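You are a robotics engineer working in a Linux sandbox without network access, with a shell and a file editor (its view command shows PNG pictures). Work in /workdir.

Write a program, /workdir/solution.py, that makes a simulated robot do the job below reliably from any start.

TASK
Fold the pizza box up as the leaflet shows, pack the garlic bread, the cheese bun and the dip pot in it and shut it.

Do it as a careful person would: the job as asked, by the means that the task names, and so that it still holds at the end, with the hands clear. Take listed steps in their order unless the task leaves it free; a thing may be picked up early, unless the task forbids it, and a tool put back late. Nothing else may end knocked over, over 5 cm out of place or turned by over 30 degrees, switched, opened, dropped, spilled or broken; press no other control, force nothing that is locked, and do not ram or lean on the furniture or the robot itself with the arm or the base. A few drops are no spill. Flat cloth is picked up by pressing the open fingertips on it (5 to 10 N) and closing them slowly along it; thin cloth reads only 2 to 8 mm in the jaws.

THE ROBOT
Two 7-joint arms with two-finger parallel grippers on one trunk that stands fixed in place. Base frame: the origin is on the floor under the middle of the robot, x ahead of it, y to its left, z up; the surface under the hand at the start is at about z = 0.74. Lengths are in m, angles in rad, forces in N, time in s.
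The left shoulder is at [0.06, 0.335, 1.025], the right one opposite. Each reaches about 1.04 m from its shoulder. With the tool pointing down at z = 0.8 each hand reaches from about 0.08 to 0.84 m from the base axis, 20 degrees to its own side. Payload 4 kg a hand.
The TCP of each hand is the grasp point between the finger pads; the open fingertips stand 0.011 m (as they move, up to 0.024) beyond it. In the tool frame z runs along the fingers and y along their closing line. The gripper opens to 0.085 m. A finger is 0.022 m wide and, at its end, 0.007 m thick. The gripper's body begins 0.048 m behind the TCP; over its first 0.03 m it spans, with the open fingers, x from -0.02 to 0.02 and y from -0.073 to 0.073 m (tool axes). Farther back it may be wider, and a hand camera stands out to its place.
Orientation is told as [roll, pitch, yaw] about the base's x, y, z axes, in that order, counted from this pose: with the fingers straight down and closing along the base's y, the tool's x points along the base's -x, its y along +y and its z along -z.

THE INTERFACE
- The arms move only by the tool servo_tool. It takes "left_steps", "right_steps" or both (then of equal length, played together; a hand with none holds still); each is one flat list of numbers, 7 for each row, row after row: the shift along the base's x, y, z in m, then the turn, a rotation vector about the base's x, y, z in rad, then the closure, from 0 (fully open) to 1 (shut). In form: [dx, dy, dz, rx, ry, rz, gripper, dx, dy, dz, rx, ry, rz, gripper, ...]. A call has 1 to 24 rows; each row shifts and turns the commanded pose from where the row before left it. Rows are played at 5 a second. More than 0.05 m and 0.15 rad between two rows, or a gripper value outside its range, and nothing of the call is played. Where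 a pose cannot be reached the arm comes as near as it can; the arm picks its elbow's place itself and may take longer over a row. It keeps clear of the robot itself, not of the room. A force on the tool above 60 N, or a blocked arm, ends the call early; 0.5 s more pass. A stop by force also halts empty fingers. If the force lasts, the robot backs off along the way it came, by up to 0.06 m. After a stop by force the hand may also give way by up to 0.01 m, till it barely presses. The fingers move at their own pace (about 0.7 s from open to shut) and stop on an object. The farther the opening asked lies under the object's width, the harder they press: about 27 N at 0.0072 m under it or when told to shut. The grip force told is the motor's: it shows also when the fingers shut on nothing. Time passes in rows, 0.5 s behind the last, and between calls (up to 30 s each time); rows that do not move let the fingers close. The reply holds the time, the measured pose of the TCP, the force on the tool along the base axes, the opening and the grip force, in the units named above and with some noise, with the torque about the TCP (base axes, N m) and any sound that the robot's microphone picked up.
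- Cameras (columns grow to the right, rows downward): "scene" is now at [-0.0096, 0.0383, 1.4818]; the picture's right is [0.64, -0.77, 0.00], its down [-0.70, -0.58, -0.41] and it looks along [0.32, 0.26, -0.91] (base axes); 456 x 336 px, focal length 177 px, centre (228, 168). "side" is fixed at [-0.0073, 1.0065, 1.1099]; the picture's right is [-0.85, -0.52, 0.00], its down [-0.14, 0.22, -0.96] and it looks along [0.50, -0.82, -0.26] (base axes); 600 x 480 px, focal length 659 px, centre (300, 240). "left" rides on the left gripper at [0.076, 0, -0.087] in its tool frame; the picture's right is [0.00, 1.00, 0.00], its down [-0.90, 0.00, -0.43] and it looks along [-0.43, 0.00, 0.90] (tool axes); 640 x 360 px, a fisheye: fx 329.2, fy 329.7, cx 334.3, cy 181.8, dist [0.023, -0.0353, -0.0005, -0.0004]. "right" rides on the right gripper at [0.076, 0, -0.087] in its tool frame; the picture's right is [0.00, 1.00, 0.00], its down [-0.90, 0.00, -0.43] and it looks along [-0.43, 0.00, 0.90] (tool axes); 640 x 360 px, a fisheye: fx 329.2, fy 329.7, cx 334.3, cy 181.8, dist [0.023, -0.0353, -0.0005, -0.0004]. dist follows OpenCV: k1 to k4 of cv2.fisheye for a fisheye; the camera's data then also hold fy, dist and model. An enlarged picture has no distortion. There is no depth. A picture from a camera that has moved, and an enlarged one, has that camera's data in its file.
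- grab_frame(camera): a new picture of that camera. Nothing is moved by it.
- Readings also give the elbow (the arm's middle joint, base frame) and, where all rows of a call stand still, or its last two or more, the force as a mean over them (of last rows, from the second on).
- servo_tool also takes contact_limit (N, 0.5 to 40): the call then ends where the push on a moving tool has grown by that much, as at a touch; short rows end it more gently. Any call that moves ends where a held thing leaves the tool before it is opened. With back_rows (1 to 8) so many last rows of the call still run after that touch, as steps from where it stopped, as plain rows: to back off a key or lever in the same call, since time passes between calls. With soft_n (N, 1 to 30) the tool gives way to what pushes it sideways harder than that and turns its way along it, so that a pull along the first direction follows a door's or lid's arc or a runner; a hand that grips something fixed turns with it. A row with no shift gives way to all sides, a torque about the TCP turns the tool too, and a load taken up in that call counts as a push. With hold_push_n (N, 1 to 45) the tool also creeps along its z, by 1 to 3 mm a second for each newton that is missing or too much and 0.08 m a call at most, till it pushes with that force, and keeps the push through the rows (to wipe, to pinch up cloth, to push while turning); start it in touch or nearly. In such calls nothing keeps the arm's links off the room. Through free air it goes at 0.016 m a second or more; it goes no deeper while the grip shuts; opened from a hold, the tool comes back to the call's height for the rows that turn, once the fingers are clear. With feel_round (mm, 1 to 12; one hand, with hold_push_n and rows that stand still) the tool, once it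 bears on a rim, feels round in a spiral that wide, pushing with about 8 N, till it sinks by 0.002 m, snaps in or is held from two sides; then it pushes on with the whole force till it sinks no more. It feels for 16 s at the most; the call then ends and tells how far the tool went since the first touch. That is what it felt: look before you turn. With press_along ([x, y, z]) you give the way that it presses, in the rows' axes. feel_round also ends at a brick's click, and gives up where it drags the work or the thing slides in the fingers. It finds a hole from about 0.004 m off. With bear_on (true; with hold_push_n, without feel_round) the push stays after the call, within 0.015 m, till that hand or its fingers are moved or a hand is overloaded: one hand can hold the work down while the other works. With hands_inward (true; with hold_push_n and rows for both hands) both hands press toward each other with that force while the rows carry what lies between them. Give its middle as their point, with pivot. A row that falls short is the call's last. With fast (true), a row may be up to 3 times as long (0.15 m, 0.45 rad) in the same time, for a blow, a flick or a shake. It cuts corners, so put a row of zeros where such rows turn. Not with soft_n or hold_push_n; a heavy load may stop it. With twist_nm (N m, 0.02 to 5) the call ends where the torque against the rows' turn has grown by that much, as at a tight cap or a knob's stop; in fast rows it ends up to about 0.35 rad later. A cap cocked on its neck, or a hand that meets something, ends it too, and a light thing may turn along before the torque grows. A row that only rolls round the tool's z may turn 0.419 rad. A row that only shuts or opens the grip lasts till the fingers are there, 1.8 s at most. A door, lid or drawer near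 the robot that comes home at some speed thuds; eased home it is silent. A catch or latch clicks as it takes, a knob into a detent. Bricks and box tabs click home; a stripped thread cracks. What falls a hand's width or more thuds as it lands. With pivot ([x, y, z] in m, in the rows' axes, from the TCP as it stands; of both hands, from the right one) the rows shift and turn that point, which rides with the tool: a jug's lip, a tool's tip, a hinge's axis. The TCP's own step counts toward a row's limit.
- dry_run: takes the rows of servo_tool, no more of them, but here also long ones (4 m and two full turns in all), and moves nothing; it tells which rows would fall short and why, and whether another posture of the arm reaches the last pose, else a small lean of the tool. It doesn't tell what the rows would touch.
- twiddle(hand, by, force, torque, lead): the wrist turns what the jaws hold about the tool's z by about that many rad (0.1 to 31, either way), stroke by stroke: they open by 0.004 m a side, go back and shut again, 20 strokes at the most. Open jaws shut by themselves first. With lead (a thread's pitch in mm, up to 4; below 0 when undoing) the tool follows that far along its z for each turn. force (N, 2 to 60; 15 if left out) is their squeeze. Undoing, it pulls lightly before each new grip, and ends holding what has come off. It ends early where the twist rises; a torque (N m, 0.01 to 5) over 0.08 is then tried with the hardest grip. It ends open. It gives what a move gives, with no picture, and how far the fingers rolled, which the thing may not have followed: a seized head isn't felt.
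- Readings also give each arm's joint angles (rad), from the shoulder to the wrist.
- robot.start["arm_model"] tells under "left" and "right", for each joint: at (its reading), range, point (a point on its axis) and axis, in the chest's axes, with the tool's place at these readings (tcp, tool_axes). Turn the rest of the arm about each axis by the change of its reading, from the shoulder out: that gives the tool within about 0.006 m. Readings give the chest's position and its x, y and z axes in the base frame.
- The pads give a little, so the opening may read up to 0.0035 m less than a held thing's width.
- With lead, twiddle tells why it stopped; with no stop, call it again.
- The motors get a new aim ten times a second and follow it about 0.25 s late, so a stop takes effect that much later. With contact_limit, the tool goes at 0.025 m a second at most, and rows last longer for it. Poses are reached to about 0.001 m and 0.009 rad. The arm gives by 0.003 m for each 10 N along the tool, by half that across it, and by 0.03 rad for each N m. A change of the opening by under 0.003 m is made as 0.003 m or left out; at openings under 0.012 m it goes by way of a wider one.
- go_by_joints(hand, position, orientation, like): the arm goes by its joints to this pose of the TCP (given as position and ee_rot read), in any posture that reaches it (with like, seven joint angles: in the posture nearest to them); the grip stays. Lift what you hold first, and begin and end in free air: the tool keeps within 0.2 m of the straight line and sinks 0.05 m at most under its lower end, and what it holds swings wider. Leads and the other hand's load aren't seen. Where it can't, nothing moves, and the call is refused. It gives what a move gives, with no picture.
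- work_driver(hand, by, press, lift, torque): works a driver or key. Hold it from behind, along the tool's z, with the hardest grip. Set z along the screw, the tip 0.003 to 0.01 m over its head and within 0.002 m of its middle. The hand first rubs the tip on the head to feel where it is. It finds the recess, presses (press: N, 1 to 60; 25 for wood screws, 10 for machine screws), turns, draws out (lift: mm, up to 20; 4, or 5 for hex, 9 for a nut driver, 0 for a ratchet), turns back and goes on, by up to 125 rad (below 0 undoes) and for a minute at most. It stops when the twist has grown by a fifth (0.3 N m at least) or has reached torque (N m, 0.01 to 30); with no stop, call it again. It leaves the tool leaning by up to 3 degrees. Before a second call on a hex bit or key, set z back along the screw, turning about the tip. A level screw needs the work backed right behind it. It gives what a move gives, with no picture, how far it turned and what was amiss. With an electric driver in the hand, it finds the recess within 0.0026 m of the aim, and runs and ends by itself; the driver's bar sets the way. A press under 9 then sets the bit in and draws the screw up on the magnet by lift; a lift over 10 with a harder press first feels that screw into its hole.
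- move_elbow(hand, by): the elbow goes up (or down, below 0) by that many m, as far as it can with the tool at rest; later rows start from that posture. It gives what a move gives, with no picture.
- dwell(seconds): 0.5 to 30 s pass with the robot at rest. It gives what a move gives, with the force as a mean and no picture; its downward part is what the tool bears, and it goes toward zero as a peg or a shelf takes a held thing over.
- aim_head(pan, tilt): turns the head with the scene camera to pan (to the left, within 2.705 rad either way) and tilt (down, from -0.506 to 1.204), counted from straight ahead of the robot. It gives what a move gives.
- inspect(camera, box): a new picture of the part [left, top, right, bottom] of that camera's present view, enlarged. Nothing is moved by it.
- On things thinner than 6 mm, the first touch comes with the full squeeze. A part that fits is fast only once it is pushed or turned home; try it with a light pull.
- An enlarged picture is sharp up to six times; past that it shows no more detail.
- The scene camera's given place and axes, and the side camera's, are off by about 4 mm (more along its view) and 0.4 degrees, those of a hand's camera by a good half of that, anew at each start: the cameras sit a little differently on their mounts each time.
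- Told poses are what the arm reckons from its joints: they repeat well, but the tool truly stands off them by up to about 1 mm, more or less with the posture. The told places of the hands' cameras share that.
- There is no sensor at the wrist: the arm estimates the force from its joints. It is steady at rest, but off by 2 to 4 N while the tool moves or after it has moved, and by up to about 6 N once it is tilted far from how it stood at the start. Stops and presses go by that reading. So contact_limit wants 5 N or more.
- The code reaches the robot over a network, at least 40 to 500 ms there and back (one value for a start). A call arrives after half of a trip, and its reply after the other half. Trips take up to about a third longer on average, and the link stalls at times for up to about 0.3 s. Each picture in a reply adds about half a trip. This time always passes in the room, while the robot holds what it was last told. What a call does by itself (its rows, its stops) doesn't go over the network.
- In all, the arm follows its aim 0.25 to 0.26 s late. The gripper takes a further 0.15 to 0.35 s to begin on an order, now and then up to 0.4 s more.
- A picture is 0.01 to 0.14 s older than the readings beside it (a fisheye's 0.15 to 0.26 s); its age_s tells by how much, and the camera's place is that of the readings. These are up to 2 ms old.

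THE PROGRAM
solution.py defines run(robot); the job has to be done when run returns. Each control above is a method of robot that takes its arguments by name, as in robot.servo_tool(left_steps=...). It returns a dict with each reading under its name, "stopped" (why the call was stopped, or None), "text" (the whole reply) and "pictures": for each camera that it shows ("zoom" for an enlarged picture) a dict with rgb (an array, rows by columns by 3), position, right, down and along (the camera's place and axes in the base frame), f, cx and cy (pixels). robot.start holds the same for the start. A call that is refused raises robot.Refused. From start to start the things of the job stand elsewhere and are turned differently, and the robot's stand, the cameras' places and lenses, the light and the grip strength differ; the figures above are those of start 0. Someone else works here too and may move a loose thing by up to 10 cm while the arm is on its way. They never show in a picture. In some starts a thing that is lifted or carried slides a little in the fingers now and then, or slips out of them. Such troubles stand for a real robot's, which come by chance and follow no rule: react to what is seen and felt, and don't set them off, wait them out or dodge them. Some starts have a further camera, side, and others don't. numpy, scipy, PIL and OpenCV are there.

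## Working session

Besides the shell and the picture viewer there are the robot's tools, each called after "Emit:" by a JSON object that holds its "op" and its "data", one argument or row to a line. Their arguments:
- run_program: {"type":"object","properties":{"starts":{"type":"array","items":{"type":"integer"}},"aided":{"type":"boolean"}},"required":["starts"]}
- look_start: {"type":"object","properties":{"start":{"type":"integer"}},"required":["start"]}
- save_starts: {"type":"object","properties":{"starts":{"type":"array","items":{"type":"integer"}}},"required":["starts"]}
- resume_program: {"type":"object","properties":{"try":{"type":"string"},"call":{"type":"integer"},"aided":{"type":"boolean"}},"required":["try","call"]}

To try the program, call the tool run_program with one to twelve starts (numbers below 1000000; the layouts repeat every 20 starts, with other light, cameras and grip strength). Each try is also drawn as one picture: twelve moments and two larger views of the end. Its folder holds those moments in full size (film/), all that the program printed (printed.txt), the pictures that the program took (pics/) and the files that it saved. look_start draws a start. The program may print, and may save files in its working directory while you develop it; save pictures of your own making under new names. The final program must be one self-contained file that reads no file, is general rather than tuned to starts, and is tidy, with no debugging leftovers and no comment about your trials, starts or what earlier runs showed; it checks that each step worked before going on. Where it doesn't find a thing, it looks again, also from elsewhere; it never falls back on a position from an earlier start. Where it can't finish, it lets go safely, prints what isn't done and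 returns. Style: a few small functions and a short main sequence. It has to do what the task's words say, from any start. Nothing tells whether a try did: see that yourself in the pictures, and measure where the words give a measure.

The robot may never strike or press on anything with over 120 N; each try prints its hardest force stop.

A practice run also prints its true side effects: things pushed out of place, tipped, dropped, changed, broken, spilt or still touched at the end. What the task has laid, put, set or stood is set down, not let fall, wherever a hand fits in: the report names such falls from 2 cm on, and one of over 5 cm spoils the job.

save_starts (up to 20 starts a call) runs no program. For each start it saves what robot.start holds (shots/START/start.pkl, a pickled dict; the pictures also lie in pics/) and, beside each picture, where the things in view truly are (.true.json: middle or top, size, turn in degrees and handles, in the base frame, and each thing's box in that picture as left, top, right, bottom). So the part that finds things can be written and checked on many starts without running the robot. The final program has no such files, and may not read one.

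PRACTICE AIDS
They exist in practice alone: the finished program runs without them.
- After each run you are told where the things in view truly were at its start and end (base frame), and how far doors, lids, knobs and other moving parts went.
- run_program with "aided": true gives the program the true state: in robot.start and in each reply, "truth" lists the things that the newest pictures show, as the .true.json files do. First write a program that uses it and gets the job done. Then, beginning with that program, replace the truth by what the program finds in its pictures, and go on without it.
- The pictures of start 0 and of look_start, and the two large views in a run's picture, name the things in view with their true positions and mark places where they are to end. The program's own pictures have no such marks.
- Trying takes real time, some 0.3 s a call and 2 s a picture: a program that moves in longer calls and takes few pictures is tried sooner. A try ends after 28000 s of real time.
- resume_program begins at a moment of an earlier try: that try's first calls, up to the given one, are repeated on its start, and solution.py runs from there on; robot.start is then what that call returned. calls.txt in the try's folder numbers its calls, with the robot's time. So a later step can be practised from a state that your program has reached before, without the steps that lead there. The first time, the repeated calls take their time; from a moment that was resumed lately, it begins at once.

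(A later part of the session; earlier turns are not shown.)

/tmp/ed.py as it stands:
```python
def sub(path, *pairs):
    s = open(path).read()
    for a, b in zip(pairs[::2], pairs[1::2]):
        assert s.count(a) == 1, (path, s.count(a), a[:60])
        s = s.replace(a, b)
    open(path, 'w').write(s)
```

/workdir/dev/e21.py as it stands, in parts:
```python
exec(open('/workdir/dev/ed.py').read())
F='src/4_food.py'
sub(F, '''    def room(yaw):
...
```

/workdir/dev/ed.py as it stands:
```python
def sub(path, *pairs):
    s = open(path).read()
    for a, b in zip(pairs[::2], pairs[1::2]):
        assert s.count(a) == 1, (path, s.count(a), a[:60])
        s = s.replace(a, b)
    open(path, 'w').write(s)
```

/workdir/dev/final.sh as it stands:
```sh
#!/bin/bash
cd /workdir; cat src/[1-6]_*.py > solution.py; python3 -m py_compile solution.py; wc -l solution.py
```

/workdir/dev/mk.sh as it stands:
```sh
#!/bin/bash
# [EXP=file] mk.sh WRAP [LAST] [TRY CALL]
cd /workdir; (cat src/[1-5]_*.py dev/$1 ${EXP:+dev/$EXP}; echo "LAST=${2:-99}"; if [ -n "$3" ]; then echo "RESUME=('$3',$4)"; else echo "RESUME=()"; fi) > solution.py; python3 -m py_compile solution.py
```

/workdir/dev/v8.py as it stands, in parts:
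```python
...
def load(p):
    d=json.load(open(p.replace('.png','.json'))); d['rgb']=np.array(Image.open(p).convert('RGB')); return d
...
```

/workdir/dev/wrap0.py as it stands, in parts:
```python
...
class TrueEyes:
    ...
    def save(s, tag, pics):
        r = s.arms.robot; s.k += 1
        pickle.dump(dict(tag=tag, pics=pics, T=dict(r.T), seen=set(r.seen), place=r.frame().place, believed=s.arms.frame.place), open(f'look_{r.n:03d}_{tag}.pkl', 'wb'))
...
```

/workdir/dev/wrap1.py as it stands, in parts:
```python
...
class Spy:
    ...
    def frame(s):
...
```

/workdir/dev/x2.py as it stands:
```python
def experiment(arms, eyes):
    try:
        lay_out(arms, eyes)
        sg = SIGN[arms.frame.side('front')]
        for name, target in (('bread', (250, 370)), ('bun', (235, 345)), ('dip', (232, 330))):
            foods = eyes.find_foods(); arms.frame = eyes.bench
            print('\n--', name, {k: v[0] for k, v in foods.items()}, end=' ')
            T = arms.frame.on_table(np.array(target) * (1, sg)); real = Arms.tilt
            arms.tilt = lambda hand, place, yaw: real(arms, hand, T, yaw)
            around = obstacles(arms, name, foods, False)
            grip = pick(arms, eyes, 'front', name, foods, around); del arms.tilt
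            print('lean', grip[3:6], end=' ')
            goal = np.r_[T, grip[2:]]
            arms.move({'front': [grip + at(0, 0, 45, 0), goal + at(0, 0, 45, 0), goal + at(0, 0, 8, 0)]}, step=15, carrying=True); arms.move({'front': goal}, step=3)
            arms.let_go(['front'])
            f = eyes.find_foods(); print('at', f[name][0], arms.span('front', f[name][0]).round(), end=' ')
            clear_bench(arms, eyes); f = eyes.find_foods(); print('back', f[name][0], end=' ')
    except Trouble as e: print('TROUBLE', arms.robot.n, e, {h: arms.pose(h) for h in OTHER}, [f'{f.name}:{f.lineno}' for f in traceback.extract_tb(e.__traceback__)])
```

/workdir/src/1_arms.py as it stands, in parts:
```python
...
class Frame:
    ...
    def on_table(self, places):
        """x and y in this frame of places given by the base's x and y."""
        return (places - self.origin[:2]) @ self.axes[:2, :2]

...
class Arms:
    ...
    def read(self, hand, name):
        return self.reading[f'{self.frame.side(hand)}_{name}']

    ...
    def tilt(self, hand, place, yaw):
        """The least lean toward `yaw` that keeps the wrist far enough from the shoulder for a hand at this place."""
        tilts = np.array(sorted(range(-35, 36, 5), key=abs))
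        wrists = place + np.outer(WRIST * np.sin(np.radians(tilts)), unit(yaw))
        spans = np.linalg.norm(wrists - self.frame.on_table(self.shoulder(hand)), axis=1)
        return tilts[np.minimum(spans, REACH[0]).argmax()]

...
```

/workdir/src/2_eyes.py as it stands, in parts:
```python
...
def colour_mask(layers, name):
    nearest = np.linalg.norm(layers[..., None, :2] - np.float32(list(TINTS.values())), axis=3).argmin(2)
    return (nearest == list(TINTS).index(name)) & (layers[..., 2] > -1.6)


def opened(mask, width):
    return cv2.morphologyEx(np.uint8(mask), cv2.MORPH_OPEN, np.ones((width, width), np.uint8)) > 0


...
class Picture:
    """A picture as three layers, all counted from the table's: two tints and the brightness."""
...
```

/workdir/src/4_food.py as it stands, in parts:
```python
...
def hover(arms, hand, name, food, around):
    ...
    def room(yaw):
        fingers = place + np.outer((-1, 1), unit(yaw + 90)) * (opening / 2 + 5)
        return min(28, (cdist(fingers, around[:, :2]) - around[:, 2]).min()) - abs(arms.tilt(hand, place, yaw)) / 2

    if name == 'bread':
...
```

Emit:
{"op": "run_program", "data": {
  "starts": [408,10,6],
  "aided": true
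}}

```text
start 408: the program ran to its end; ended at 393 s after 252 calls; force stops 0; side effects: none; picture: runs/094_start408/film.png
truly, at the start (base frame, m): pizza box middle [0.463, 0.09, 0.741], turned -174.0 degrees; garlic bread middle [0.236, 0.094, 0.751], turned -81.0 degrees; pizza box inside top [0.463, 0.088, 0.743], turned -174.0 degrees; cheese bun middle [0.253, -0.045, 0.753], turned 25.0 degrees; dip pot middle [0.229, -0.185, 0.753], turned 29.0 degrees; pizza box inner wall middle [0.445, 0.254, 0.741], turned to 0.0 degrees (shut 90.0, open 0.0); pizza box wall top middle [0.448, 0.227, 0.741], turned to -0.0 degrees (shut 90.0, open 0.0); pizza box front wall middle [0.451, 0.2, 0.741], turned to -0.0 degrees (shut 90.0, open 0.0); pizza box left front ear middle [0.555, 0.214, 0.741], turned to -0.0 degrees (shut 90.0, open 0.0); pizza box right lid wing middle [0.392, -0.138, 0.741], turned to 0.0 degrees (shut 90.0, open 0.0); pizza box lid middle [0.487, -0.125, 0.741], turned to 0.0 degrees (shut 90.0, open 0.0); pizza box right front ear middle [0.346, 0.19, 0.741], turned to -0.0 degrees (shut 90.0, open 0.0); pizza box lid flap middle [0.498, -0.225, 0.741], turned to 0.0 degrees (shut 90.0, open 0.0); pizza box left side middle [0.568, 0.102, 0.741], turned to 0.0 degrees (shut 90.0, open 0.0); pizza box right back ear middle [0.37, -0.031, 0.741], turned to 0.0 degrees (shut 90.0, open 0.0); pizza box back wall middle [0.475, -0.02, 0.741], turned to -0.0 degrees (shut 90.0, open 0.0)
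truly, at the end (base frame, m): pizza box middle [0.44, 0.079, 0.742], turned -179.0 degrees; garlic bread middle [0.546, 0.385, 0.751], turned 180.0 degrees; pizza box inside top [0.44, 0.077, 0.743], turned -179.0 degrees; cheese bun middle [0.33, 0.385, 0.753], turned 27.0 degrees; dip pot middle [0.406, 0.385, 0.753], turned 26.0 degrees; pizza box inner wall middle [0.438, 0.244, 0.742], turned to -0.0 degrees (shut 90.0, open 0.0); pizza box wall top middle [0.438, 0.217, 0.742], turned to -0.0 degrees (shut 90.0, open 0.0); pizza box front wall middle [0.438, 0.189, 0.742], turned to 0.0 degrees (shut 90.0, open 0.0); pizza box right front ear middle [0.333, 0.189, 0.742], turned to 0.0 degrees (shut 90.0, open 0.0); pizza box left front ear middle [0.544, 0.193, 0.742], turned to 0.0 degrees (shut 90.0, open 0.0); pizza box lid flap middle [0.445, -0.239, 0.742], turned to 0.0 degrees (shut 90.0, open 0.0); pizza box right side middle [0.334, 0.077, 0.742], turned to 0.0 degrees (shut 90.0, open 0.0); pizza box left side middle [0.546, 0.08, 0.742], turned to 0.0 degrees (shut 90.0, open 0.0); pizza box lid middle [0.443, -0.138, 0.741], turned to 0.1 degrees (shut 90.0, open 0.0); pizza box left lid wing middle [0.539, -0.139, 0.742], turned to 0.0 degrees (shut 90.0, open 0.0); pizza box right lid wing middle [0.348, -0.142, 0.742], turned to 0.0 degrees (shut 90.0, open 0.0)
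truly, parts that move: pizza box inner wall turns from 90 (shut) to 0 (open) degrees: 0 at the start, 0 to 0 on the way, -0 at the end; pizza box wall top turns from 90 (shut) to 0 (open) degrees: -0 at the start, -0 to -0 on the way, -0 at the end; pizza box front wall turns from 90 (shut) to 0 (open) degrees: -0 at the start, -0 to -0 on the way, 0 at the end; pizza box left front ear turns from 90 (shut) to 0 (open) degrees: -0 at the start, -0 to -0 on the way, 0 at the end; pizza box right lid wing turns from 90 (shut) to 0 (open) degrees: 0 at the start, 0 to 0 on the way, 0 at the end; pizza box lid turns from 90 (shut) to 0 (open) degrees: 0 at the start, 0 to 0.1 on the way, 0.1 at the end; pizza box right front ear turns from 90 (shut) to 0 (open) degrees: -0 at the start, -0 to -0 on the way, 0 at the end; pizza box lid flap turns from 90 (shut) to 0 (open) degrees: 0 at the start, 0 to 0 on the way, 0 at the end
bench [ 425.   80. -180.]; #9 d[ 29 -14   6] err[-8.6 -4.4  0.1]; #22 f bread 0.01 g1.1; !39 stopped in row 8 (left hand): HTL; #41 f bun 0.39 g0.1; #53 f bun 0.01 g0.8; #72 f dip 0.00 g6.5; #83 d[ 29 -14   6] err[-8.6 -4.3  0.1]; #90 d[ 6 -2  1] err[-9.2 -3.4  0.3]; bias [-8.7  2.9  0.1] depth 0.5 err[-0.6 -0.3  0.2]
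-- bread {'bread': array([324.7, 379.1]), 'bun': array([426.7, 382.1]), 'dip': array([297.7, 460.1])} #113 f bread 0.00 g1.2; lean [ 0. 15.  0.] at [246.7 364.1] 189.0 #132 f bread 0.00 g1.0; back [534.7 379.1] 
-- bun {'bread': array([534.7, 379.1]), 'bun': array([426.7, 382.1]), 'dip': array([297.7, 457.1])} #152 f bun 0.00 g1.1; lean [ 0. 15.  0.] at [234.7 343.1] 175.0 #171 f bun 0.02 g1.2; back [327.7 382.1] 
-- dip {'bread': array([534.7, 379.1]), 'bun': array([327.7, 382.1]), 'dip': array([297.7, 457.1])} #190 f dip 0.00 g5.1; #202 f dip 0.00 g5.7; #214 f dip 0.00 g5.8; #226 f dip 0.00 g9.4; lean [ 0. 15.  0.] at [231.7 328.1] 172.0 #245 f dip 0.00 g5.5; back [402.7 385.1]

start 10: the program ran to its end; ended at 213 s after 127 calls; force stops 0; side effects: garlic bread on the floor; garlic bread was dropped, not set down; garlic bread was let fall 74 cm into its place; picture: runs/094_start10/film.png
truly, at the start (base frame, m): pizza box middle [0.626, -0.079, 0.741], turned -8.0 degrees; garlic bread middle [0.449, -0.06, 0.751], turned -124.0 degrees; pizza box inside top [0.627, -0.077, 0.743], turned -8.0 degrees; cheese bun middle [0.45, -0.186, 0.753], turned -156.0 degrees; dip pot middle [0.436, -0.271, 0.753], turned 24.0 degrees; pizza box left back ear middle [0.536, 0.044, 0.741], turned to 0.0 degrees (shut 90.0, open 0.0); pizza box left side middle [0.522, -0.065, 0.741], turned to 0.0 degrees (shut 90.0, open 0.0); pizza box left lid wing middle [0.561, 0.151, 0.741], turned to 0.0 degrees (shut 90.0, open 0.0); pizza box back wall middle [0.641, 0.031, 0.741], turned to -0.0 degrees (shut 90.0, open 0.0); pizza box lid middle [0.655, 0.135, 0.741], turned to 0.0 degrees (shut 90.0, open 0.0); pizza box left front ear middle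 [0.507, -0.176, 0.741], turned to -0.0 degrees (shut 90.0, open 0.0); pizza box lid flap middle [0.668, 0.235, 0.741], turned to 0.0 degrees (shut 90.0, open 0.0); pizza box inner wall middle [0.604, -0.243, 0.741], turned to 0.0 degrees (shut 90.0, open 0.0); pizza box front wall middle [0.612, -0.189, 0.741], turned to -0.0 degrees (shut 90.0, open 0.0); pizza box right back ear middle [0.745, 0.016, 0.741], turned to 0.0 degrees (shut 90.0, open 0.0); pizza box wall top middle [0.608, -0.216, 0.741], turned to -0.0 degrees (shut 90.0, open 0.0)
truly, at the end (base frame, m): pizza box middle [0.542, -0.079, 0.742], turned 0.0 degrees; garlic bread middle [0.244, -0.391, 0.011], turned 11.0 degrees; pizza box inside top [0.542, -0.077, 0.743], turned 0.0 degrees; cheese bun middle [0.514, -0.385, 0.753], turned -125.0 degrees; dip pot middle [0.429, -0.385, 0.753], turned 83.0 degrees; pizza box inner wall middle [0.542, -0.244, 0.742], turned to -0.0 degrees (shut 90.0, open 0.0); pizza box lid flap middle [0.543, 0.238, 0.742], turned to 0.0 degrees (shut 90.0, open 0.0); pizza box wall top middle [0.542, -0.217, 0.742], turned to -0.0 degrees (shut 90.0, open 0.0); pizza box left front ear middle [0.436, -0.191, 0.742], turned to 0.0 degrees (shut 90.0, open 0.0); pizza box front wall middle [0.542, -0.19, 0.742], turned to 0.0 degrees (shut 90.0, open 0.0); pizza box left lid wing middle [0.447, 0.141, 0.742], turned to 0.0 degrees (shut 90.0, open 0.0); pizza box right front ear middle [0.647, -0.192, 0.742], turned to 0.0 degrees (shut 90.0, open 0.0); pizza box lid middle [0.543, 0.138, 0.741], turned to 0.0 degrees (shut 90.0, open 0.0)
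truly, parts that move: pizza box left back ear turns from 90 (shut) to 0 (open) degrees: 0 at the start, 0 to 0 on the way, -0 at the end; pizza box left side turns from 90 (shut) to 0 (open) degrees: 0 at the start, 0 to 0 on the way, 0 at the end; pizza box left lid wing turns from 90 (shut) to 0 (open) degrees: 0 at the start, 0 to 0 on the way, 0 at the end; pizza box back wall turns from 90 (shut) to 0 (open) degrees: -0 at the start, -0 to -0 on the way, -0 at the end; pizza box lid turns from 90 (shut) to 0 (open) degrees: 0 at the start, 0 to 0 on the way, 0 at the end; pizza box left front ear turns from 90 (shut) to 0 (open) degrees: -0 at the start, -0 to -0 on the way, 0 at the end; pizza box lid flap turns from 90 (shut) to 0 (open) degrees: 0 at the start, 0 to 0 on the way, 0 at the end; pizza box inner wall turns from 90 (shut) to 0 (open) degrees: 0 at the start, 0 to 0 on the way, -0 at the end
bench [540. -80.   0.]; #9 d[88  0 -8] err[ 1.6 -0.8 -0.2]; #22 f dip 0.00 g6.8;   under bun [-4.  3.]
#40 f bun 0.01 g0.7;   under bread [4. 5.]
!52 stopped in row 4 (right hand): HTL; #59 f bread 0.01 g0.8; #70 d[88  0 -8] err[ 1.7 -0.7 -0.2]; #77 d[14  1 -1] err[ 2.1 -0.4 -0.1]; #84 d[4 0 0] err[ 1.7 -0.7 -0.2]; bias [ 2.4 -1.3  0. ] depth -0.5 err[-0.7  0.6 -0.2]
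-- bread {'bread': array([ 460.6, -456.7]), 'bun': array([ 508.6, -381.7]), 'dip': array([ 427.6, -384.7])}   under bread [-4.4  6.3]
  under bread [-5.4  2.3]
#109 f bread 0.00 g0.9; lean [ 0. 15.  0.] !112 heard: thud; TROUBLE 127 cannot see the bread {'front': array([ -90., -390.,  240.,  -90.,   -0.,    0.,   85.]), 'lid': array([-90., 550., 240.,  90.,   0.,  -0.,  85.])} ['experiment:1238', 'find_foods:516', 'search:497']

start 6: the program ran to its end; ended at 185 s after 121 calls; force stops 0; side effects: garlic bread on the floor; garlic bread was dropped, not set down; garlic bread was let fall 73 cm into its place; picture: runs/094_start6/film.png
truly, at the start (base frame, m): pizza box middle [0.497, 0.044, 0.741], turned -172.0 degrees; garlic bread middle [0.406, 0.319, 0.751], turned 70.0 degrees; pizza box inside top [0.497, 0.043, 0.743], turned -172.0 degrees; cheese bun middle [0.319, 0.005, 0.753], turned 13.0 degrees; dip pot middle [0.346, -0.17, 0.753], turned -59.0 degrees; pizza box inner wall middle [0.474, 0.208, 0.741], turned to 0.0 degrees (shut 90.0, open 0.0); pizza box wall top middle [0.478, 0.181, 0.741], turned to -0.0 degrees (shut 90.0, open 0.0); pizza box front wall middle [0.482, 0.154, 0.741], turned to -0.0 degrees (shut 90.0, open 0.0); pizza box left front ear middle [0.586, 0.17, 0.741], turned to -0.0 degrees (shut 90.0, open 0.0); pizza box right front ear middle [0.377, 0.141, 0.741], turned to -0.0 degrees (shut 90.0, open 0.0); pizza box right back ear middle [0.408, -0.08, 0.741], turned to 0.0 degrees (shut 90.0, open 0.0); pizza box back wall middle [0.513, -0.065, 0.741], turned to -0.0 degrees (shut 90.0, open 0.0); pizza box right lid wing middle [0.433, -0.186, 0.741], turned to 0.0 degrees (shut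 90.0, open 0.0); pizza box lid middle [0.527, -0.17, 0.741], turned to 0.0 degrees (shut 90.0, open 0.0); pizza box left side middle [0.602, 0.059, 0.741], turned to 0.0 degrees (shut 90.0, open 0.0); pizza box right side middle [0.392, 0.029, 0.741], turned to 0.0 degrees (shut 90.0, open 0.0)
truly, at the end (base frame, m): 
truly, parts that move: pizza box inner wall turns from 90 (shut) to 0 (open) degrees: 0 at the start, 0 to 0 on the way, 0 at the end; pizza box wall top turns from 90 (shut) to 0 (open) degrees: -0 at the start, -0 to -0 on the way, 0 at the end; pizza box front wall turns from 90 (shut) to 0 (open) degrees: -0 at the start, -0 to -0 on the way, 0 at the end; pizza box left front ear turns from 90 (shut) to 0 (open) degrees: -0 at the start, -0 to -0 on the way, 0 at the end; pizza box right front ear turns from 90 (shut) to 0 (open) degrees: -0 at the start, -0 to -0 on the way, 0 at the end; pizza box right back ear turns from 90 (shut) to 0 (open) degrees: 0 at the start, 0 to 0 on the way, 0 at the end; pizza box back wall turns from 90 (shut) to 0 (open) degrees: -0 at the start, -0 to -0 on the way, -0 at the end; pizza box right lid wing turns from 90 (shut) to 0 (open) degrees: 0 at the start, 0 to 0 on the way, 0 at the end
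bench [ 450.   80. -180.]; #9 d[36 32  9] err[-10.4  -4.8   0.5]; #24 f bread 0.01 g1.7; !41 stopped in row 1 (left hand): HTL; #43 f bun 0.03 g0.6; #62 f dip 0.01 g7.8; #73 d[36 32  9] err[-10.3  -4.9   0.5]; #80 d[6 6 2] err[-11.2  -3.5   0.6]; bias [-13.3   3.3   0.9] depth 2.5 err[ 2.   0.  -0.3]
-- bread {'bread': array([350.3, 375.7]), 'bun': array([443.3, 381.7]), 'dip': array([305.3, 450.7])} #103 f bread 0.00 g1.7; lean [ 0. 15.  0.] !106 heard: thud; TROUBLE 121 cannot see the bread {'front': array([  -0., -390.,  240.,  -90.,    0.,    0.,   85.]), 'lid': array([ -0., 550., 240.,  90.,   0.,  -0.,  85.])} ['experiment:1238', 'find_foods:516', 'search:497']
```

```bash
cd /workdir && ls runs/094_start408/*.pkl | sed 's/.*look_//' | tr '\n' ' ' | tail -c 600; cat > dev/v13.py <<'E'
import pickle,glob,sys
import numpy as np
from PIL import Image
exec(open('/workdir/src/1_arms.py').read()+open('/workdir/src/2_eyes.py').read())
W=Image.new('RGB',(1440,540))
for k,n in enumerate((187,190,199,202,223,226)):
    f=glob.glob(f'/workdir/runs/094_start408/look_{n:03d}_*.pkl')
    if not f: print('none',n); continue
    d=pickle.load(open(f[0],'rb'))['pics'][0]; p=Picture(d)
    m=colour_mask(p.layers,'dip'); m2=opened(~opened(~opened(m,3),19),19)
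    rgb=np.array(d['rgb']).copy(); e=cv2.morphologyEx(m2.astype(np.uint8),cv2.MORPH_GRADIENT,np.ones((3,3)))>0; rgb[e]=(255,0,0)
    print(n,m.sum(),m2.sum(),m2[:,round(d['cx'])].sum())
    W.paste(Image.fromarray(rgb).resize((480,270)),((k%3)*480,(k//3)*270))
W.save('/workdir/dev/t.png')
E
python3 dev/v13.py
```

```text
.pkl 038_left.pkl 041_left.pkl 044_left.pkl 051_left.pkl 053_left.pkl 060_scene.pkl 063_left.pkl 070_left.pkl 072_left.pkl 079_scene.pkl 083_locate.pkl 090_locate.pkl 092_left.pkl 093_right.pkl 096_left.pkl 097_right.pkl 102_scene.pkl 104_left.pkl 111_left.pkl 113_left.pkl 119_scene.pkl 123_left.pkl 130_left.pkl 132_left.pkl 143_left.pkl 150_left.pkl 152_left.pkl 162_left.pkl 169_left.pkl 171_left.pkl 181_left.pkl 188_left.pkl 190_left.pkl 193_left.pkl 200_left.pkl 202_left.pkl 205_left.pkl 212_left.pkl 214_left.pkl 217_left.pkl 224_left.pkl 226_left.pkl 236_left.pkl 243_left.pkl 245_left.pkl none 187
190 1922 513 0
none 199
202 1838 457 0
none 223
226 8258 9253 104
```

View /workdir/dev/t.png

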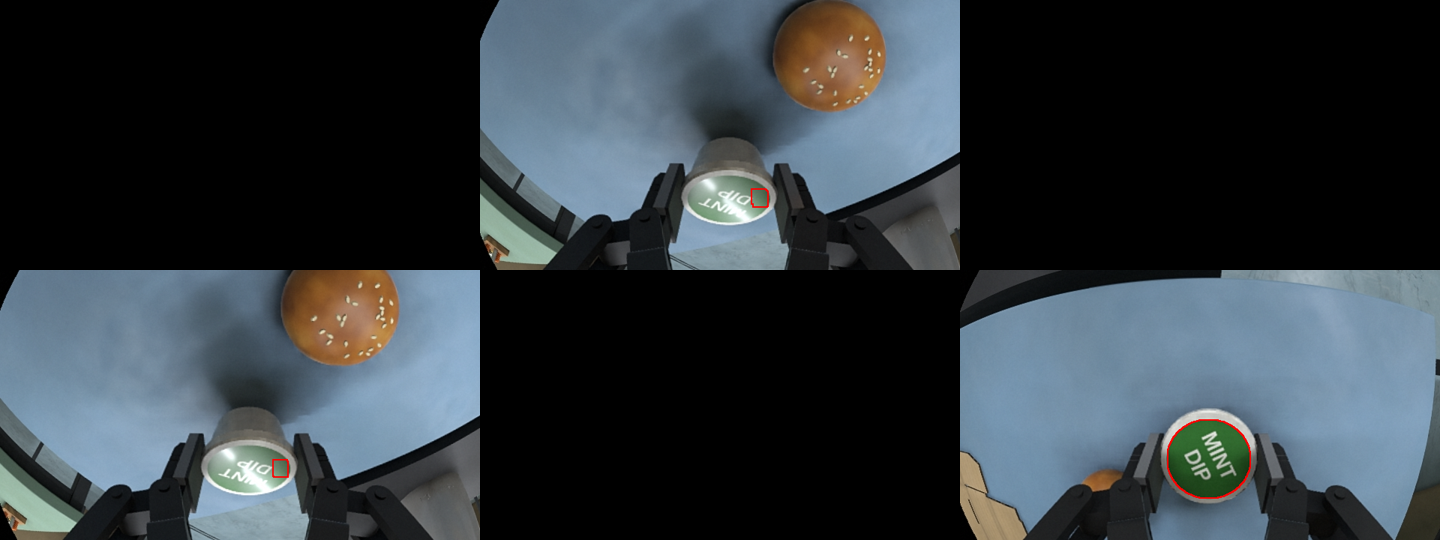

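```bash
cd /workdir && python3 - <<'E'
exec(open('/workdir/dev/ed.py').read())
sub('src/4_food.py', '''        return min(28, (cdist(fingers, around[:, :2]) - around[:, 2]).min()) - abs(arms.tilt(hand, place, yaw)) / 2
''', '''        tilt = arms.tilt(hand, place, yaw)          # below 0 it lowers the camera into the glare off the food
        return tilt >= 0, min(28, (cdist(fingers, around[:, :2]) - around[:, 2]).min()) - abs(tilt) / 2
''')
sub('dev/x2.py', "T = arms.frame.on_table(np.array(target) * (1, sg))", "T = arms.frame.on_table(np.array([max(target[0], eyes.table[:, 0].min() + (15 if name == 'bread' else -15)), target[1] * sg]))")
E
EXP=x2.py dev/mk.sh wrap1.py; echo ok
```

```text
ok
```

Emit:
{"op": "run_program", "data": {
  "starts": [408,0,12,16],
  "aided": true
}}

```text
start 408: the program ran to its end; ended at 345 s after 219 calls; force stops 0; side effects: none; picture: runs/095_start408/film.png
truly, at the start (base frame, m): pizza box middle [0.463, 0.09, 0.741], turned -174.0 degrees; garlic bread middle [0.236, 0.094, 0.751], turned -81.0 degrees; pizza box inside top [0.463, 0.088, 0.743], turned -174.0 degrees; cheese bun middle [0.253, -0.045, 0.753], turned 25.0 degrees; dip pot middle [0.229, -0.185, 0.753], turned 29.0 degrees; pizza box inner wall middle [0.445, 0.254, 0.741], turned to 0.0 degrees (shut 90.0, open 0.0); pizza box wall top middle [0.448, 0.227, 0.741], turned to -0.0 degrees (shut 90.0, open 0.0); pizza box front wall middle [0.451, 0.2, 0.741], turned to -0.0 degrees (shut 90.0, open 0.0); pizza box left front ear middle [0.555, 0.214, 0.741], turned to -0.0 degrees (shut 90.0, open 0.0); pizza box right lid wing middle [0.392, -0.138, 0.741], turned to 0.0 degrees (shut 90.0, open 0.0); pizza box lid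 middle [0.487, -0.125, 0.741], turned to 0.0 degrees (shut 90.0, open 0.0); pizza box right front ear middle [0.346, 0.19, 0.741], turned to -0.0 degrees (shut 90.0, open 0.0); pizza box lid flap middle [0.498, -0.225, 0.741], turned to 0.0 degrees (shut 90.0, open 0.0); pizza box left side middle [0.568, 0.102, 0.741], turned to 0.0 degrees (shut 90.0, open 0.0); pizza box right back ear middle [0.37, -0.031, 0.741], turned to 0.0 degrees (shut 90.0, open 0.0); pizza box back wall middle [0.475, -0.02, 0.741], turned to -0.0 degrees (shut 90.0, open 0.0)
truly, at the end (base frame, m): pizza box middle [0.44, 0.078, 0.742], turned -179.0 degrees; garlic bread middle [0.553, 0.385, 0.751], turned -180.0 degrees; pizza box inside top [0.44, 0.077, 0.743], turned -179.0 degrees; cheese bun middle [0.331, 0.385, 0.753], turned 26.0 degrees; dip pot middle [0.405, 0.385, 0.753], turned 30.0 degrees; pizza box inner wall middle [0.437, 0.244, 0.742], turned to -0.0 degrees (shut 90.0, open 0.0); pizza box wall top middle [0.438, 0.217, 0.742], turned to -0.0 degrees (shut 90.0, open 0.0); pizza box front wall middle [0.438, 0.189, 0.742], turned to 0.1 degrees (shut 90.0, open 0.0); pizza box right front ear middle [0.332, 0.189, 0.742], turned to 0.0 degrees (shut 90.0, open 0.0); pizza box left front ear middle [0.543, 0.193, 0.742], turned to 0.0 degrees (shut 90.0, open 0.0); pizza box lid flap middle [0.445, -0.239, 0.742], turned to 0.0 degrees (shut 90.0, open 0.0); pizza box right side middle [0.334, 0.077, 0.742], turned to 0.0 degrees (shut 90.0, open 0.0); pizza box left side middle [0.545, 0.08, 0.742], turned to 0.0 degrees (shut 90.0, open 0.0); pizza box lid middle [0.443, -0.138, 0.741], turned to 0.0 degrees (shut 90.0, open 0.0); pizza box left lid wing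 middle [0.539, -0.139, 0.742], turned to 0.0 degrees (shut 90.0, open 0.0); pizza box right lid wing middle [0.347, -0.142, 0.742], turned to 0.0 degrees (shut 90.0, open 0.0)
truly, parts that move: pizza box inner wall turns from 90 (shut) to 0 (open) degrees: 0 at the start, 0 to 0 on the way, -0 at the end; pizza box wall top turns from 90 (shut) to 0 (open) degrees: -0 at the start, -0 to -0 on the way, -0 at the end; pizza box front wall turns from 90 (shut) to 0 (open) degrees: -0 at the start, -0 to 0.1 on the way, 0.1 at the end; pizza box left front ear turns from 90 (shut) to 0 (open) degrees: -0 at the start, -0 to -0 on the way, 0 at the end; pizza box right lid wing turns from 90 (shut) to 0 (open) degrees: 0 at the start, 0 to 0 on the way, 0 at the end; pizza box lid turns from 90 (shut) to 0 (open) degrees: 0 at the start, 0 to 0.1 on the way, 0 at the end; pizza box right front ear turns from 90 (shut) to 0 (open) degrees: -0 at the start, -0 to -0 on the way, 0 at the end; pizza box lid flap turns from 90 (shut) to 0 (open) degrees: 0 at the start, 0 to 0 on the way, 0 at the end
bench [ 425.   80. -180.]; #9 d[ 28 -14   6] err[-8.8 -4.9  0.1]; #22 f bread 0.01 g1.2; !39 stopped in row 8 (left hand): HTL; #41 f bun 0.41 g0.0; #53 f bun 0.01 g1.3; #72 f dip 0.00 g5.3; #83 d[ 29 -14   6] err[-8.3 -4.8  0.1]; #90 d[ 6 -2  1] err[-8.5 -3.4  0.2]; bias [-8.4  2.9  0.1] depth 0.5 err[-0.1 -0.3  0.2]
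-- bread {'bread': array([324.4, 379.1]), 'bun': array([432.4, 382.1]), 'dip': array([297.4, 457.1])} #113 f bread 0.00 g1.1; lean [ 0. 15.  0.] at [246.4 364.1] 189.0   under bread [-26.6  -1.9]
#136 f bread 0.00 g1.1; back [540.4 379.1] 
-- bun {'bread': array([540.4, 379.1]), 'bun': array([432.4, 382.1]), 'dip': array([297.4, 457.1])} #155 f bun 0.01 g1.2; lean [ 0. 15.  0.] at [231.4 343.1] 172.0 #174 f bun 0.02 g1.4; back [327.4 382.1] 
-- dip {'bread': array([543.4, 379.1]), 'bun': array([327.4, 382.1]), 'dip': array([297.4, 457.1])} #193 f dip 0.00 g5.9; lean [-60.   12.5 -21.7] at [231.4 328.1] 172.0 #212 f dip 0.00 g6.4; back [402.4 385.1]

start 0: the program ran to its end; ended at 204 s after 110 calls; force stops 0; side effects: garlic bread is still touched; picture: runs/095_start0/film.png
truly, at the start (base frame, m): pizza box middle [0.465, 0.181, 0.741], turned -19.0 degrees; garlic bread middle [0.289, 0.276, 0.751], turned -94.0 degrees; pizza box inside top [0.466, 0.183, 0.743], turned -19.0 degrees; cheese bun middle [0.244, 0.143, 0.753], turned -46.0 degrees; dip pot middle [0.306, -0.038, 0.753], turned 166.0 degrees; pizza box lid flap middle [0.569, 0.481, 0.741], turned to 0.0 degrees (shut 90.0, open 0.0); pizza box left lid wing middle [0.447, 0.42, 0.741], turned to 0.0 degrees (shut 90.0, open 0.0); pizza box lid middle [0.536, 0.386, 0.741], turned to 0.0 degrees (shut 90.0, open 0.0); pizza box right lid wing middle [0.627, 0.357, 0.741], turned to 0.0 degrees (shut 90.0, open 0.0); pizza box inner wall middle [0.411, 0.025, 0.741], turned to 0.0 degrees (shut 90.0, open 0.0); pizza box wall top middle [0.42, 0.051, 0.741], turned to -0.0 degrees (shut 90.0, open 0.0); pizza box front wall middle [0.429, 0.076, 0.741], turned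 to -0.0 degrees (shut 90.0, open 0.0); pizza box left front ear middle [0.329, 0.109, 0.741], turned to -0.0 degrees (shut 90.0, open 0.0); pizza box back wall middle [0.501, 0.286, 0.741], turned to -0.0 degrees (shut 90.0, open 0.0); pizza box left back ear middle [0.402, 0.32, 0.741], turned to 0.0 degrees (shut 90.0, open 0.0); pizza box right front ear middle [0.528, 0.04, 0.741], turned to -0.0 degrees (shut 90.0, open 0.0)
truly, at the end (base frame, m): pizza box middle [0.422, -0.071, 0.742], turned -1.0 degrees; garlic bread middle [0.293, -0.369, 0.772], turned 0.0 degrees; pizza box inside top [0.422, -0.069, 0.743], turned -1.0 degrees; cheese bun middle [0.412, -0.385, 0.753], turned -47.0 degrees; dip pot middle [0.333, -0.384, 0.753], turned 166.0 degrees; pizza box inner wall middle [0.42, -0.236, 0.742], turned to 0.0 degrees (shut 90.0, open 0.0); pizza box left front ear middle [0.315, -0.182, 0.742], turned to 0.1 degrees (shut 90.0, open 0.0); pizza box wall top middle [0.42, -0.209, 0.742], turned to 0.1 degrees (shut 90.0, open 0.0); pizza box lid flap middle [0.426, 0.246, 0.742], turned to 0.1 degrees (shut 90.0, open 0.0); pizza box front wall middle [0.421, -0.182, 0.742], turned to 0.0 degrees (shut 90.0, open 0.0); pizza box lid middle [0.425, 0.145, 0.741], turned to 0.0 degrees (shut 90.0, open 0.0); pizza box right front ear middle [0.526, -0.185, 0.742], turned to 0.1 degrees (shut 90.0, open 0.0); pizza box left lid wing middle [0.329, 0.15, 0.742], turned to 0.1 degrees (shut 90.0, open 0.0); pizza box right lid wing middle [0.521, 0.147, 0.742], turned to 0.1 degrees (shut 90.0, open 0.0); pizza box left side middle [0.316, -0.07, 0.742], turned to 0.0 degrees (shut 90.0, open 0.0); pizza box back wall middle [0.424, 0.04, 0.742],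 turned to -0.1 degrees (shut 90.0, open 0.0)
truly, parts that move: pizza box lid flap turns from 90 (shut) to 0 (open) degrees: 0 at the start, 0 to 0.1 on the way, 0.1 at the end; pizza box left lid wing turns from 90 (shut) to 0 (open) degrees: 0 at the start, 0 to 0.1 on the way, 0.1 at the end; pizza box lid turns from 90 (shut) to 0 (open) degrees: 0 at the start, 0 to 0 on the way, 0 at the end; pizza box right lid wing turns from 90 (shut) to 0 (open) degrees: 0 at the start, 0 to 0.1 on the way, 0.1 at the end; pizza box inner wall turns from 90 (shut) to 0 (open) degrees: 0 at the start, 0 to 0 on the way, 0 at the end; pizza box wall top turns from 90 (shut) to 0 (open) degrees: -0 at the start, -0 to 0.1 on the way, 0.1 at the end; pizza box front wall turns from 90 (shut) to 0 (open) degrees: -0 at the start, -0 to -0 on the way, 0 at the end; pizza box left front ear turns from 90 (shut) to 0 (open) degrees: -0 at the start, -0 to 0.1 on the way, 0.1 at the end
bench [420. -80.   0.]; #9 d[ 45 257 -19] err[ 1.5 -3.8  0.1]; #22 f dip 0.01 g4.7; #40 f bun 0.02 g0.9; #59 f bread 0.01 g1.5; #71 d[ 45 257 -19] err[ 1.4 -3.8  0.1]; #79 d[10 30 -2] err[ 1.  -3.   0.3]; #86 d[ 3  6 -1] err[ 0.6 -3.5  0.1]; bias [ 0.  -4.1  0. ] depth -0.5 err[0.4 0.7 0.1]
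-- bread {'bread': array([ 322. , -456.9]), 'bun': array([ 412. , -381.9]), 'dip': array([ 331. , -384.9])} #109 f bread 0.00 g1.3; lean [0. 5. 0.] !110 stopped in row 13 (right hand): HTL; TROUBLE 110 the food slipped from the fingers {'front': array([-126.3, -288.9,   16.5,    0.2,    4.9,   -0.1,   39. ]), 'lid': array([  7.1, 445.2, 159.3,  89.7,  -0.1,  -0.1,   0. ])} ['experiment:1237', 'move:160', 'play:176']

start 12: the program ran to its end; ended at 212 s after 126 calls; force stops 0; side effects: garlic bread is still touched; picture: runs/095_start12/film.png
truly, at the start (base frame, m): pizza box middle [0.462, 0.018, 0.741], turned -4.0 degrees; garlic bread middle [0.308, 0.176, 0.751], turned -97.0 degrees; pizza box inside top [0.462, 0.02, 0.743], turned -4.0 degrees; cheese bun middle [0.381, -0.257, 0.753], turned 124.0 degrees; dip pot middle [0.282, -0.022, 0.753], turned 155.0 degrees; pizza box back wall middle [0.471, 0.129, 0.741], turned to -0.0 degrees (shut 90.0, open 0.0); pizza box lid middle [0.478, 0.234, 0.741], turned to 0.0 degrees (shut 90.0, open 0.0); pizza box right back ear middle [0.576, 0.12, 0.741], turned to 0.0 degrees (shut 90.0, open 0.0); pizza box right lid wing middle [0.574, 0.23, 0.741], turned to 0.0 degrees (shut 90.0, open 0.0); pizza box left lid wing middle [0.383, 0.244, 0.741], turned to 0.0 degrees (shut 90.0, open 0.0); pizza box left back ear middle [0.365, 0.136, 0.741], turned to 0.0 degrees (shut 90.0, open 0.0); pizza box lid flap middle [0.486, 0.334, 0.741], turned to 0.0 degrees (shut 90.0, open 0.0); pizza box right side middle [0.568, 0.01, 0.741], turned to 0.0 degrees (shut 90.0, open 0.0); pizza box inner wall middle [0.45, -0.147, 0.741], turned to 0.0 degrees (shut 90.0, open 0.0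); pizza box wall top middle [0.452, -0.12, 0.741], turned to -0.0 degrees (shut 90.0, open 0.0); pizza box left side middle [0.357, 0.026, 0.741], turned to 0.0 degrees (shut 90.0, open 0.0)
truly, at the end (base frame, m): pizza box middle [0.456, -0.086, 0.742], turned -1.0 degrees; garlic bread middle [0.292, -0.369, 0.767], turned 0.0 degrees; pizza box inside top [0.456, -0.085, 0.743], turned -1.0 degrees; cheese bun middle [0.336, -0.38, 0.753], turned 124.0 degrees; dip pot middle [0.407, -0.384, 0.753], turned 155.0 degrees; pizza box left front ear middle [0.349, -0.198, 0.742], turned to 0.1 degrees (shut 90.0, open 0.0); pizza box inner wall middle [0.454, -0.251, 0.742], turned to -0.0 degrees (shut 90.0, open 0.0); pizza box wall top middle [0.454, -0.224, 0.742], turned to -0.0 degrees (shut 90.0, open 0.0); pizza box lid flap middle [0.458, 0.231, 0.742], turned to 0.0 degrees (shut 90.0, open 0.0); pizza box front wall middle [0.455, -0.197, 0.742], turned to 0.0 degrees (shut 90.0, open 0.0); pizza box left side middle [0.35, -0.085, 0.742], turned to 0.1 degrees (shut 90.0, open 0.0); pizza box lid middle [0.457, 0.13, 0.741], turned to 0.0 degrees (shut 90.0, open 0.0); pizza box left lid wing middle [0.362, 0.134, 0.742], turned to 0.0 degrees (shut 90.0, open 0.0); pizza box right lid wing middle [0.553, 0.132, 0.742], turned to 0.0 degrees (shut 90.0, open 0.0); pizza box right front ear middle [0.56, -0.2, 0.742], turned to 0.0 degrees (shut 90.0, open 0.0); pizza box back wall middle [0.456, 0.024, 0.741], turned to -0.0 degrees (shut 90.0, open 0.0)
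truly, parts that move: pizza box back wall turns from 90 (shut) to 0 (open) degrees: -0 at the start, -0 to -0 on the way, -0 at the end; pizza box lid turns from 90 (shut) to 0 (open) degrees: 0 at the start, 0 to 0 on the way, 0 at the end; pizza box right back ear turns from 90 (shut) to 0 (open) degrees: 0 at the start, 0 to 0 on the way, 0 at the end; pizza box right lid wing turns from 90 (shut) to 0 (open) degrees: 0 at the start, 0 to 0 on the way, 0 at the end; pizza box left lid wing turns from 90 (shut) to 0 (open) degrees: 0 at the start, 0 to 0 on the way, 0 at the end; pizza box left back ear turns from 90 (shut) to 0 (open) degrees: 0 at the start, 0 to 0 on the way, 0 at the end; pizza box lid flap turns from 90 (shut) to 0 (open) degrees: 0 at the start, 0 to 0 on the way, 0 at the end; pizza box right side turns from 90 (shut) to 0 (open) degrees: 0 at the start, 0 to 0 on the way, 0 at the end
bench [450. -80.   0.]; #9 d[  8 107  -4] err[-4.4  8.4  0.3]; #22 f bun 0.01 g1.4; !24 stopped in row 3 (right hand): HTL; #41 f dip 0.00 g10.7; #60 f bread 0.00 g1.2; !61 stopped in row 13 (right hand): HTL; the food slipped from the fingers; looking again
#77 f bread 0.00 g1.6; #88 d[  8 107  -4] err[-4.4  8.4  0.4]; #95 d[ 6 12 -1] err[-3.5  8.9  0.3]; #102 err[-3.6  9.   0.3]; bias [-2.7  9.4  0.4] depth 4.0 err[-0.8 -0.3 -0.1]
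-- bread {'bread': array([ 315.7, -443.4]), 'bun': array([ 330.7, -383.4]), 'dip': array([ 408.7, -383.4])} #125 f bread 0.00 g2.0; lean [0. 5. 0.] !126 stopped in row 12 (right hand): HTL; TROUBLE 126 the food slipped from the fingers {'front': array([-159.7, -289.7,   16.6,    0.1,    5.1,    0. ,   39. ]), 'lid': array([  3.2, 442.9, 160.6,  89.8,  -0.2,   0.2,   0. ])} ['experiment:1237', 'move:160', 'play:176']

start 16: the program ran to its end; ended at 345 s after 213 calls; force stops 0; side effects: none; picture: runs/095_start16/film.png
truly, at the start (base frame, m): pizza box middle [0.423, -0.126, 0.741], turned 165.0 degrees; garlic bread middle [0.322, 0.117, 0.751], turned 102.0 degrees; pizza box inside top [0.422, -0.128, 0.743], turned 165.0 degrees; cheese bun middle [0.239, -0.111, 0.753], turned -23.0 degrees; dip pot middle [0.212, -0.236, 0.753], turned 104.0 degrees; pizza box inner wall middle [0.466, 0.033, 0.741], turned to 0.0 degrees (shut 90.0, open 0.0); pizza box wall top middle [0.459, 0.007, 0.741], turned to -0.0 degrees (shut 90.0, open 0.0); pizza box front wall middle [0.452, -0.019, 0.741], turned to -0.0 degrees (shut 90.0, open 0.0); pizza box right front ear middle [0.35, 0.01, 0.741], turned to -0.0 degrees (shut 90.0, open 0.0); pizza box left front ear middle [0.554, -0.045, 0.741], turned to -0.0 degrees (shut 90.0, open 0.0); pizza box right side middle [0.321, -0.099, 0.741], turned to 0.0 degrees (shut 90.0, open 0.0); pizza box left side middle [0.525, -0.154, 0.741], turned to 0.0 degrees (shut 90.0, open 0.0); pizza box left lid wing middle [0.458, -0.363, 0.741], turned to 0.0 degrees (shut 90.0, open 0.0); leaflet middle [0.714, -0.157, 0.873], turned -96.0 degrees; pizza box left back ear middle [0.496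, -0.26, 0.741], turned to 0.0 degrees (shut 90.0, open 0.0); pizza box lid middle [0.367, -0.335, 0.741], turned to 0.0 degrees (shut 90.0, open 0.0)
truly, at the end (base frame, m): pizza box middle [0.412, 0.083, 0.742], turned 180.0 degrees; garlic bread middle [0.569, 0.385, 0.751], turned 0.0 degrees; pizza box inside top [0.412, 0.081, 0.743], turned 180.0 degrees; cheese bun middle [0.329, 0.385, 0.753], turned -23.0 degrees; dip pot middle [0.408, 0.386, 0.753], turned 101.0 degrees; pizza box inner wall middle [0.413, 0.248, 0.742], turned to 0.1 degrees (shut 90.0, open 0.0); pizza box wall top middle [0.413, 0.221, 0.742], turned to 0.1 degrees (shut 90.0, open 0.0); pizza box front wall middle [0.413, 0.194, 0.742], turned to 0.0 degrees (shut 90.0, open 0.0); pizza box left front ear middle [0.518, 0.195, 0.742], turned to 0.1 degrees (shut 90.0, open 0.0); pizza box right front ear middle [0.307, 0.196, 0.742], turned to 0.1 degrees (shut 90.0, open 0.0); pizza box lid flap middle [0.41, -0.234, 0.742], turned to 0.1 degrees (shut 90.0, open 0.0); pizza box left side middle [0.518, 0.082, 0.742], turned to 0.0 degrees (shut 90.0, open 0.0); pizza box right side middle [0.306, 0.083, 0.742], turned to 0.0 degrees (shut 90.0, open 0.0); pizza box left lid wing middle [0.506, -0.137, 0.742], turned to 0.1 degrees (shut 90.0, open 0.0); pizza box lid middle [0.411, -0.134, 0.741], turned to 0.0 degrees (shut 90.0, open 0.0); pizza box right lid wing middle [0.315, -0.136, 0.742], turned to 0.1 degrees (shut 90.0, open 0.0)
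truly, parts that move: pizza box inner wall turns from 90 (shut) to 0 (open) degrees: 0 at the start, 0 to 0.1 on the way, 0.1 at the end; pizza box wall top turns from 90 (shut) to 0 (open) degrees: -0 at the start, -0 to 0.1 on the way, 0.1 at the end; pizza box front wall turns from 90 (shut) to 0 (open) degrees: -0 at the start, -0 to -0 on the way, 0 at the end; pizza box right front ear turns from 90 (shut) to 0 (open) degrees: -0 at the start, -0 to 0.1 on the way, 0.1 at the end; pizza box left front ear turns from 90 (shut) to 0 (open) degrees: -0 at the start, -0 to 0.1 on the way, 0.1 at the end; pizza box right side turns from 90 (shut) to 0 (open) degrees: 0 at the start, 0 to 0 on the way, 0 at the end; pizza box left side turns from 90 (shut) to 0 (open) degrees: 0 at the start, 0 to 0 on the way, 0 at the end; pizza box left lid wing turns from 90 (shut) to 0 (open) degrees: 0 at the start, 0 to 0.1 on the way, 0.1 at the end
bench [ 415.   80. -180.]; #9 d[ 15 215 -15] err[ 9.1  6.8 -0.4]; #22 f bread 0.00 g0.6; #40 f bun 0.01 g1.5; #59 f dip 0.00 g8.2; #70 d[ 15 215 -15] err[ 8.9  6.5 -0.4]; #78 d[11 22 -3] err[ 7.8  6.2 -0.3]; #85 d[ 5  4 -1] err[ 7.7  6.9 -0.3]; bias [ 7.9 -6.4 -0.4] depth -9.0 err[0.3 0.6 0.1]
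-- bread {'bread': array([329.1, 382.4]), 'bun': array([302.1, 454.4]), 'dip': array([455.1, 388.4])} #108 f bread 0.00 g0.8; lean [ 0. 15.  0.] !110 stopped in row 3 (left hand): HTL; at [245.1 367.4] 188.0 !127 stopped in row 8 (left hand): HTL; #129 f bread 0.01 g1.7; back [563.1 382.4] 
-- bun {'bread': array([563.1, 382.4]), 'bun': array([302.1, 454.4]), 'dip': array([455.1, 388.4])} #149 f bun 0.01 g1.4; lean [ 0. 15.  0.] at [230.1 346.4] 171.0 #168 f bun 0.02 g1.1; back [326.1 385.4] 
-- dip {'bread': array([566.1, 382.4]), 'bun': array([329.1, 385.4]), 'dip': array([455.1, 388.4])} #187 f dip 0.00 g5.5; lean [ 0. 15.  0.] at [230.1 331.4] 170.0 #206 f dip 0.00 g8.4; back [407.1 388.4]
```

```bash
cd /workdir && dev/final.sh && cp solution.py dev/final_v3.py && diff dev/final_v2.py solution.py; python3 -m pyflakes solution.py 2>/dev/null; awk 'length>125' solution.py | wc -l
```

```text
1117 solution.py
21a22,23
> REACH = (250, 694)                                                      # of an upright hand, from under its shoulder
> WRIST = 330                                                             # from the fingertips
193a196,198
>     def span(self, hand, places):
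>         return np.linalg.norm(places - self.shoulder(hand), axis=-1)
> 
195c200,207
<         return abs(np.linalg.norm(places - self.shoulder(hand), axis=-1) - 472) < 222 - spare
---
>         return (REACH[0] + spare < self.span(hand, places)) & (self.span(hand, places) < REACH[1] - spare)
> 
>     def tilt(self, hand, place, yaw):
>         """The least lean toward `yaw` that keeps the wrist far enough from the shoulder for a hand at this place."""
>         tilts = np.array(sorted(range(-35, 36, 5), key=abs))
>         wrists = place + np.outer(WRIST * np.sin(np.radians(tilts)), unit(yaw))
>         spans = np.linalg.norm(wrists - self.frame.on_table(self.shoulder(hand)), axis=1)
>         return tilts[np.minimum(spans, REACH[0]).argmax()]
834c846,847
<         return min(28, (np.linalg.norm(fingers[:, None] - around[:, :2], axis=2) - around[:, 2]).min())
---
>         tilt = arms.tilt(hand, place, yaw)          # below 0 it lowers the camera into the glare off the food
>         return tilt >= 0, min(28, (cdist(fingers, around[:, :2]) - around[:, 2]).min()) - abs(tilt) / 2
842c855,856
<     return at(*place, max(45, around[near, 3].max(initial=0) + 8), yaw, opening=opening)
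---
>     height = max(45, around[near, 3].max(initial=0) + 8)
>     return at(*place, height, yaw, arms.tilt(hand, place, yaw) * unit(yaw), opening)
849c863
<         if not arms.reaches(hand, foods[name][0], -18):
---
>         if arms.span(hand, foods[name][0]) > REACH[1] + 18:
899a914,915
>         if grip[4:6].any():         # a leaning hand only brings the food out to where an upright one takes it
>             gate, goal = [], np.r_[free_spot(arms, eyes, hand, name, foods), grip[2] + 0.5, grip[3:]]
945c961
<         hand = 'front' if arms.reaches('front', foods[name][0]) else 'lid'
---
>         hand = 'front' if arms.span('front', foods[name][0]) < REACH[1] else 'lid'
3
```

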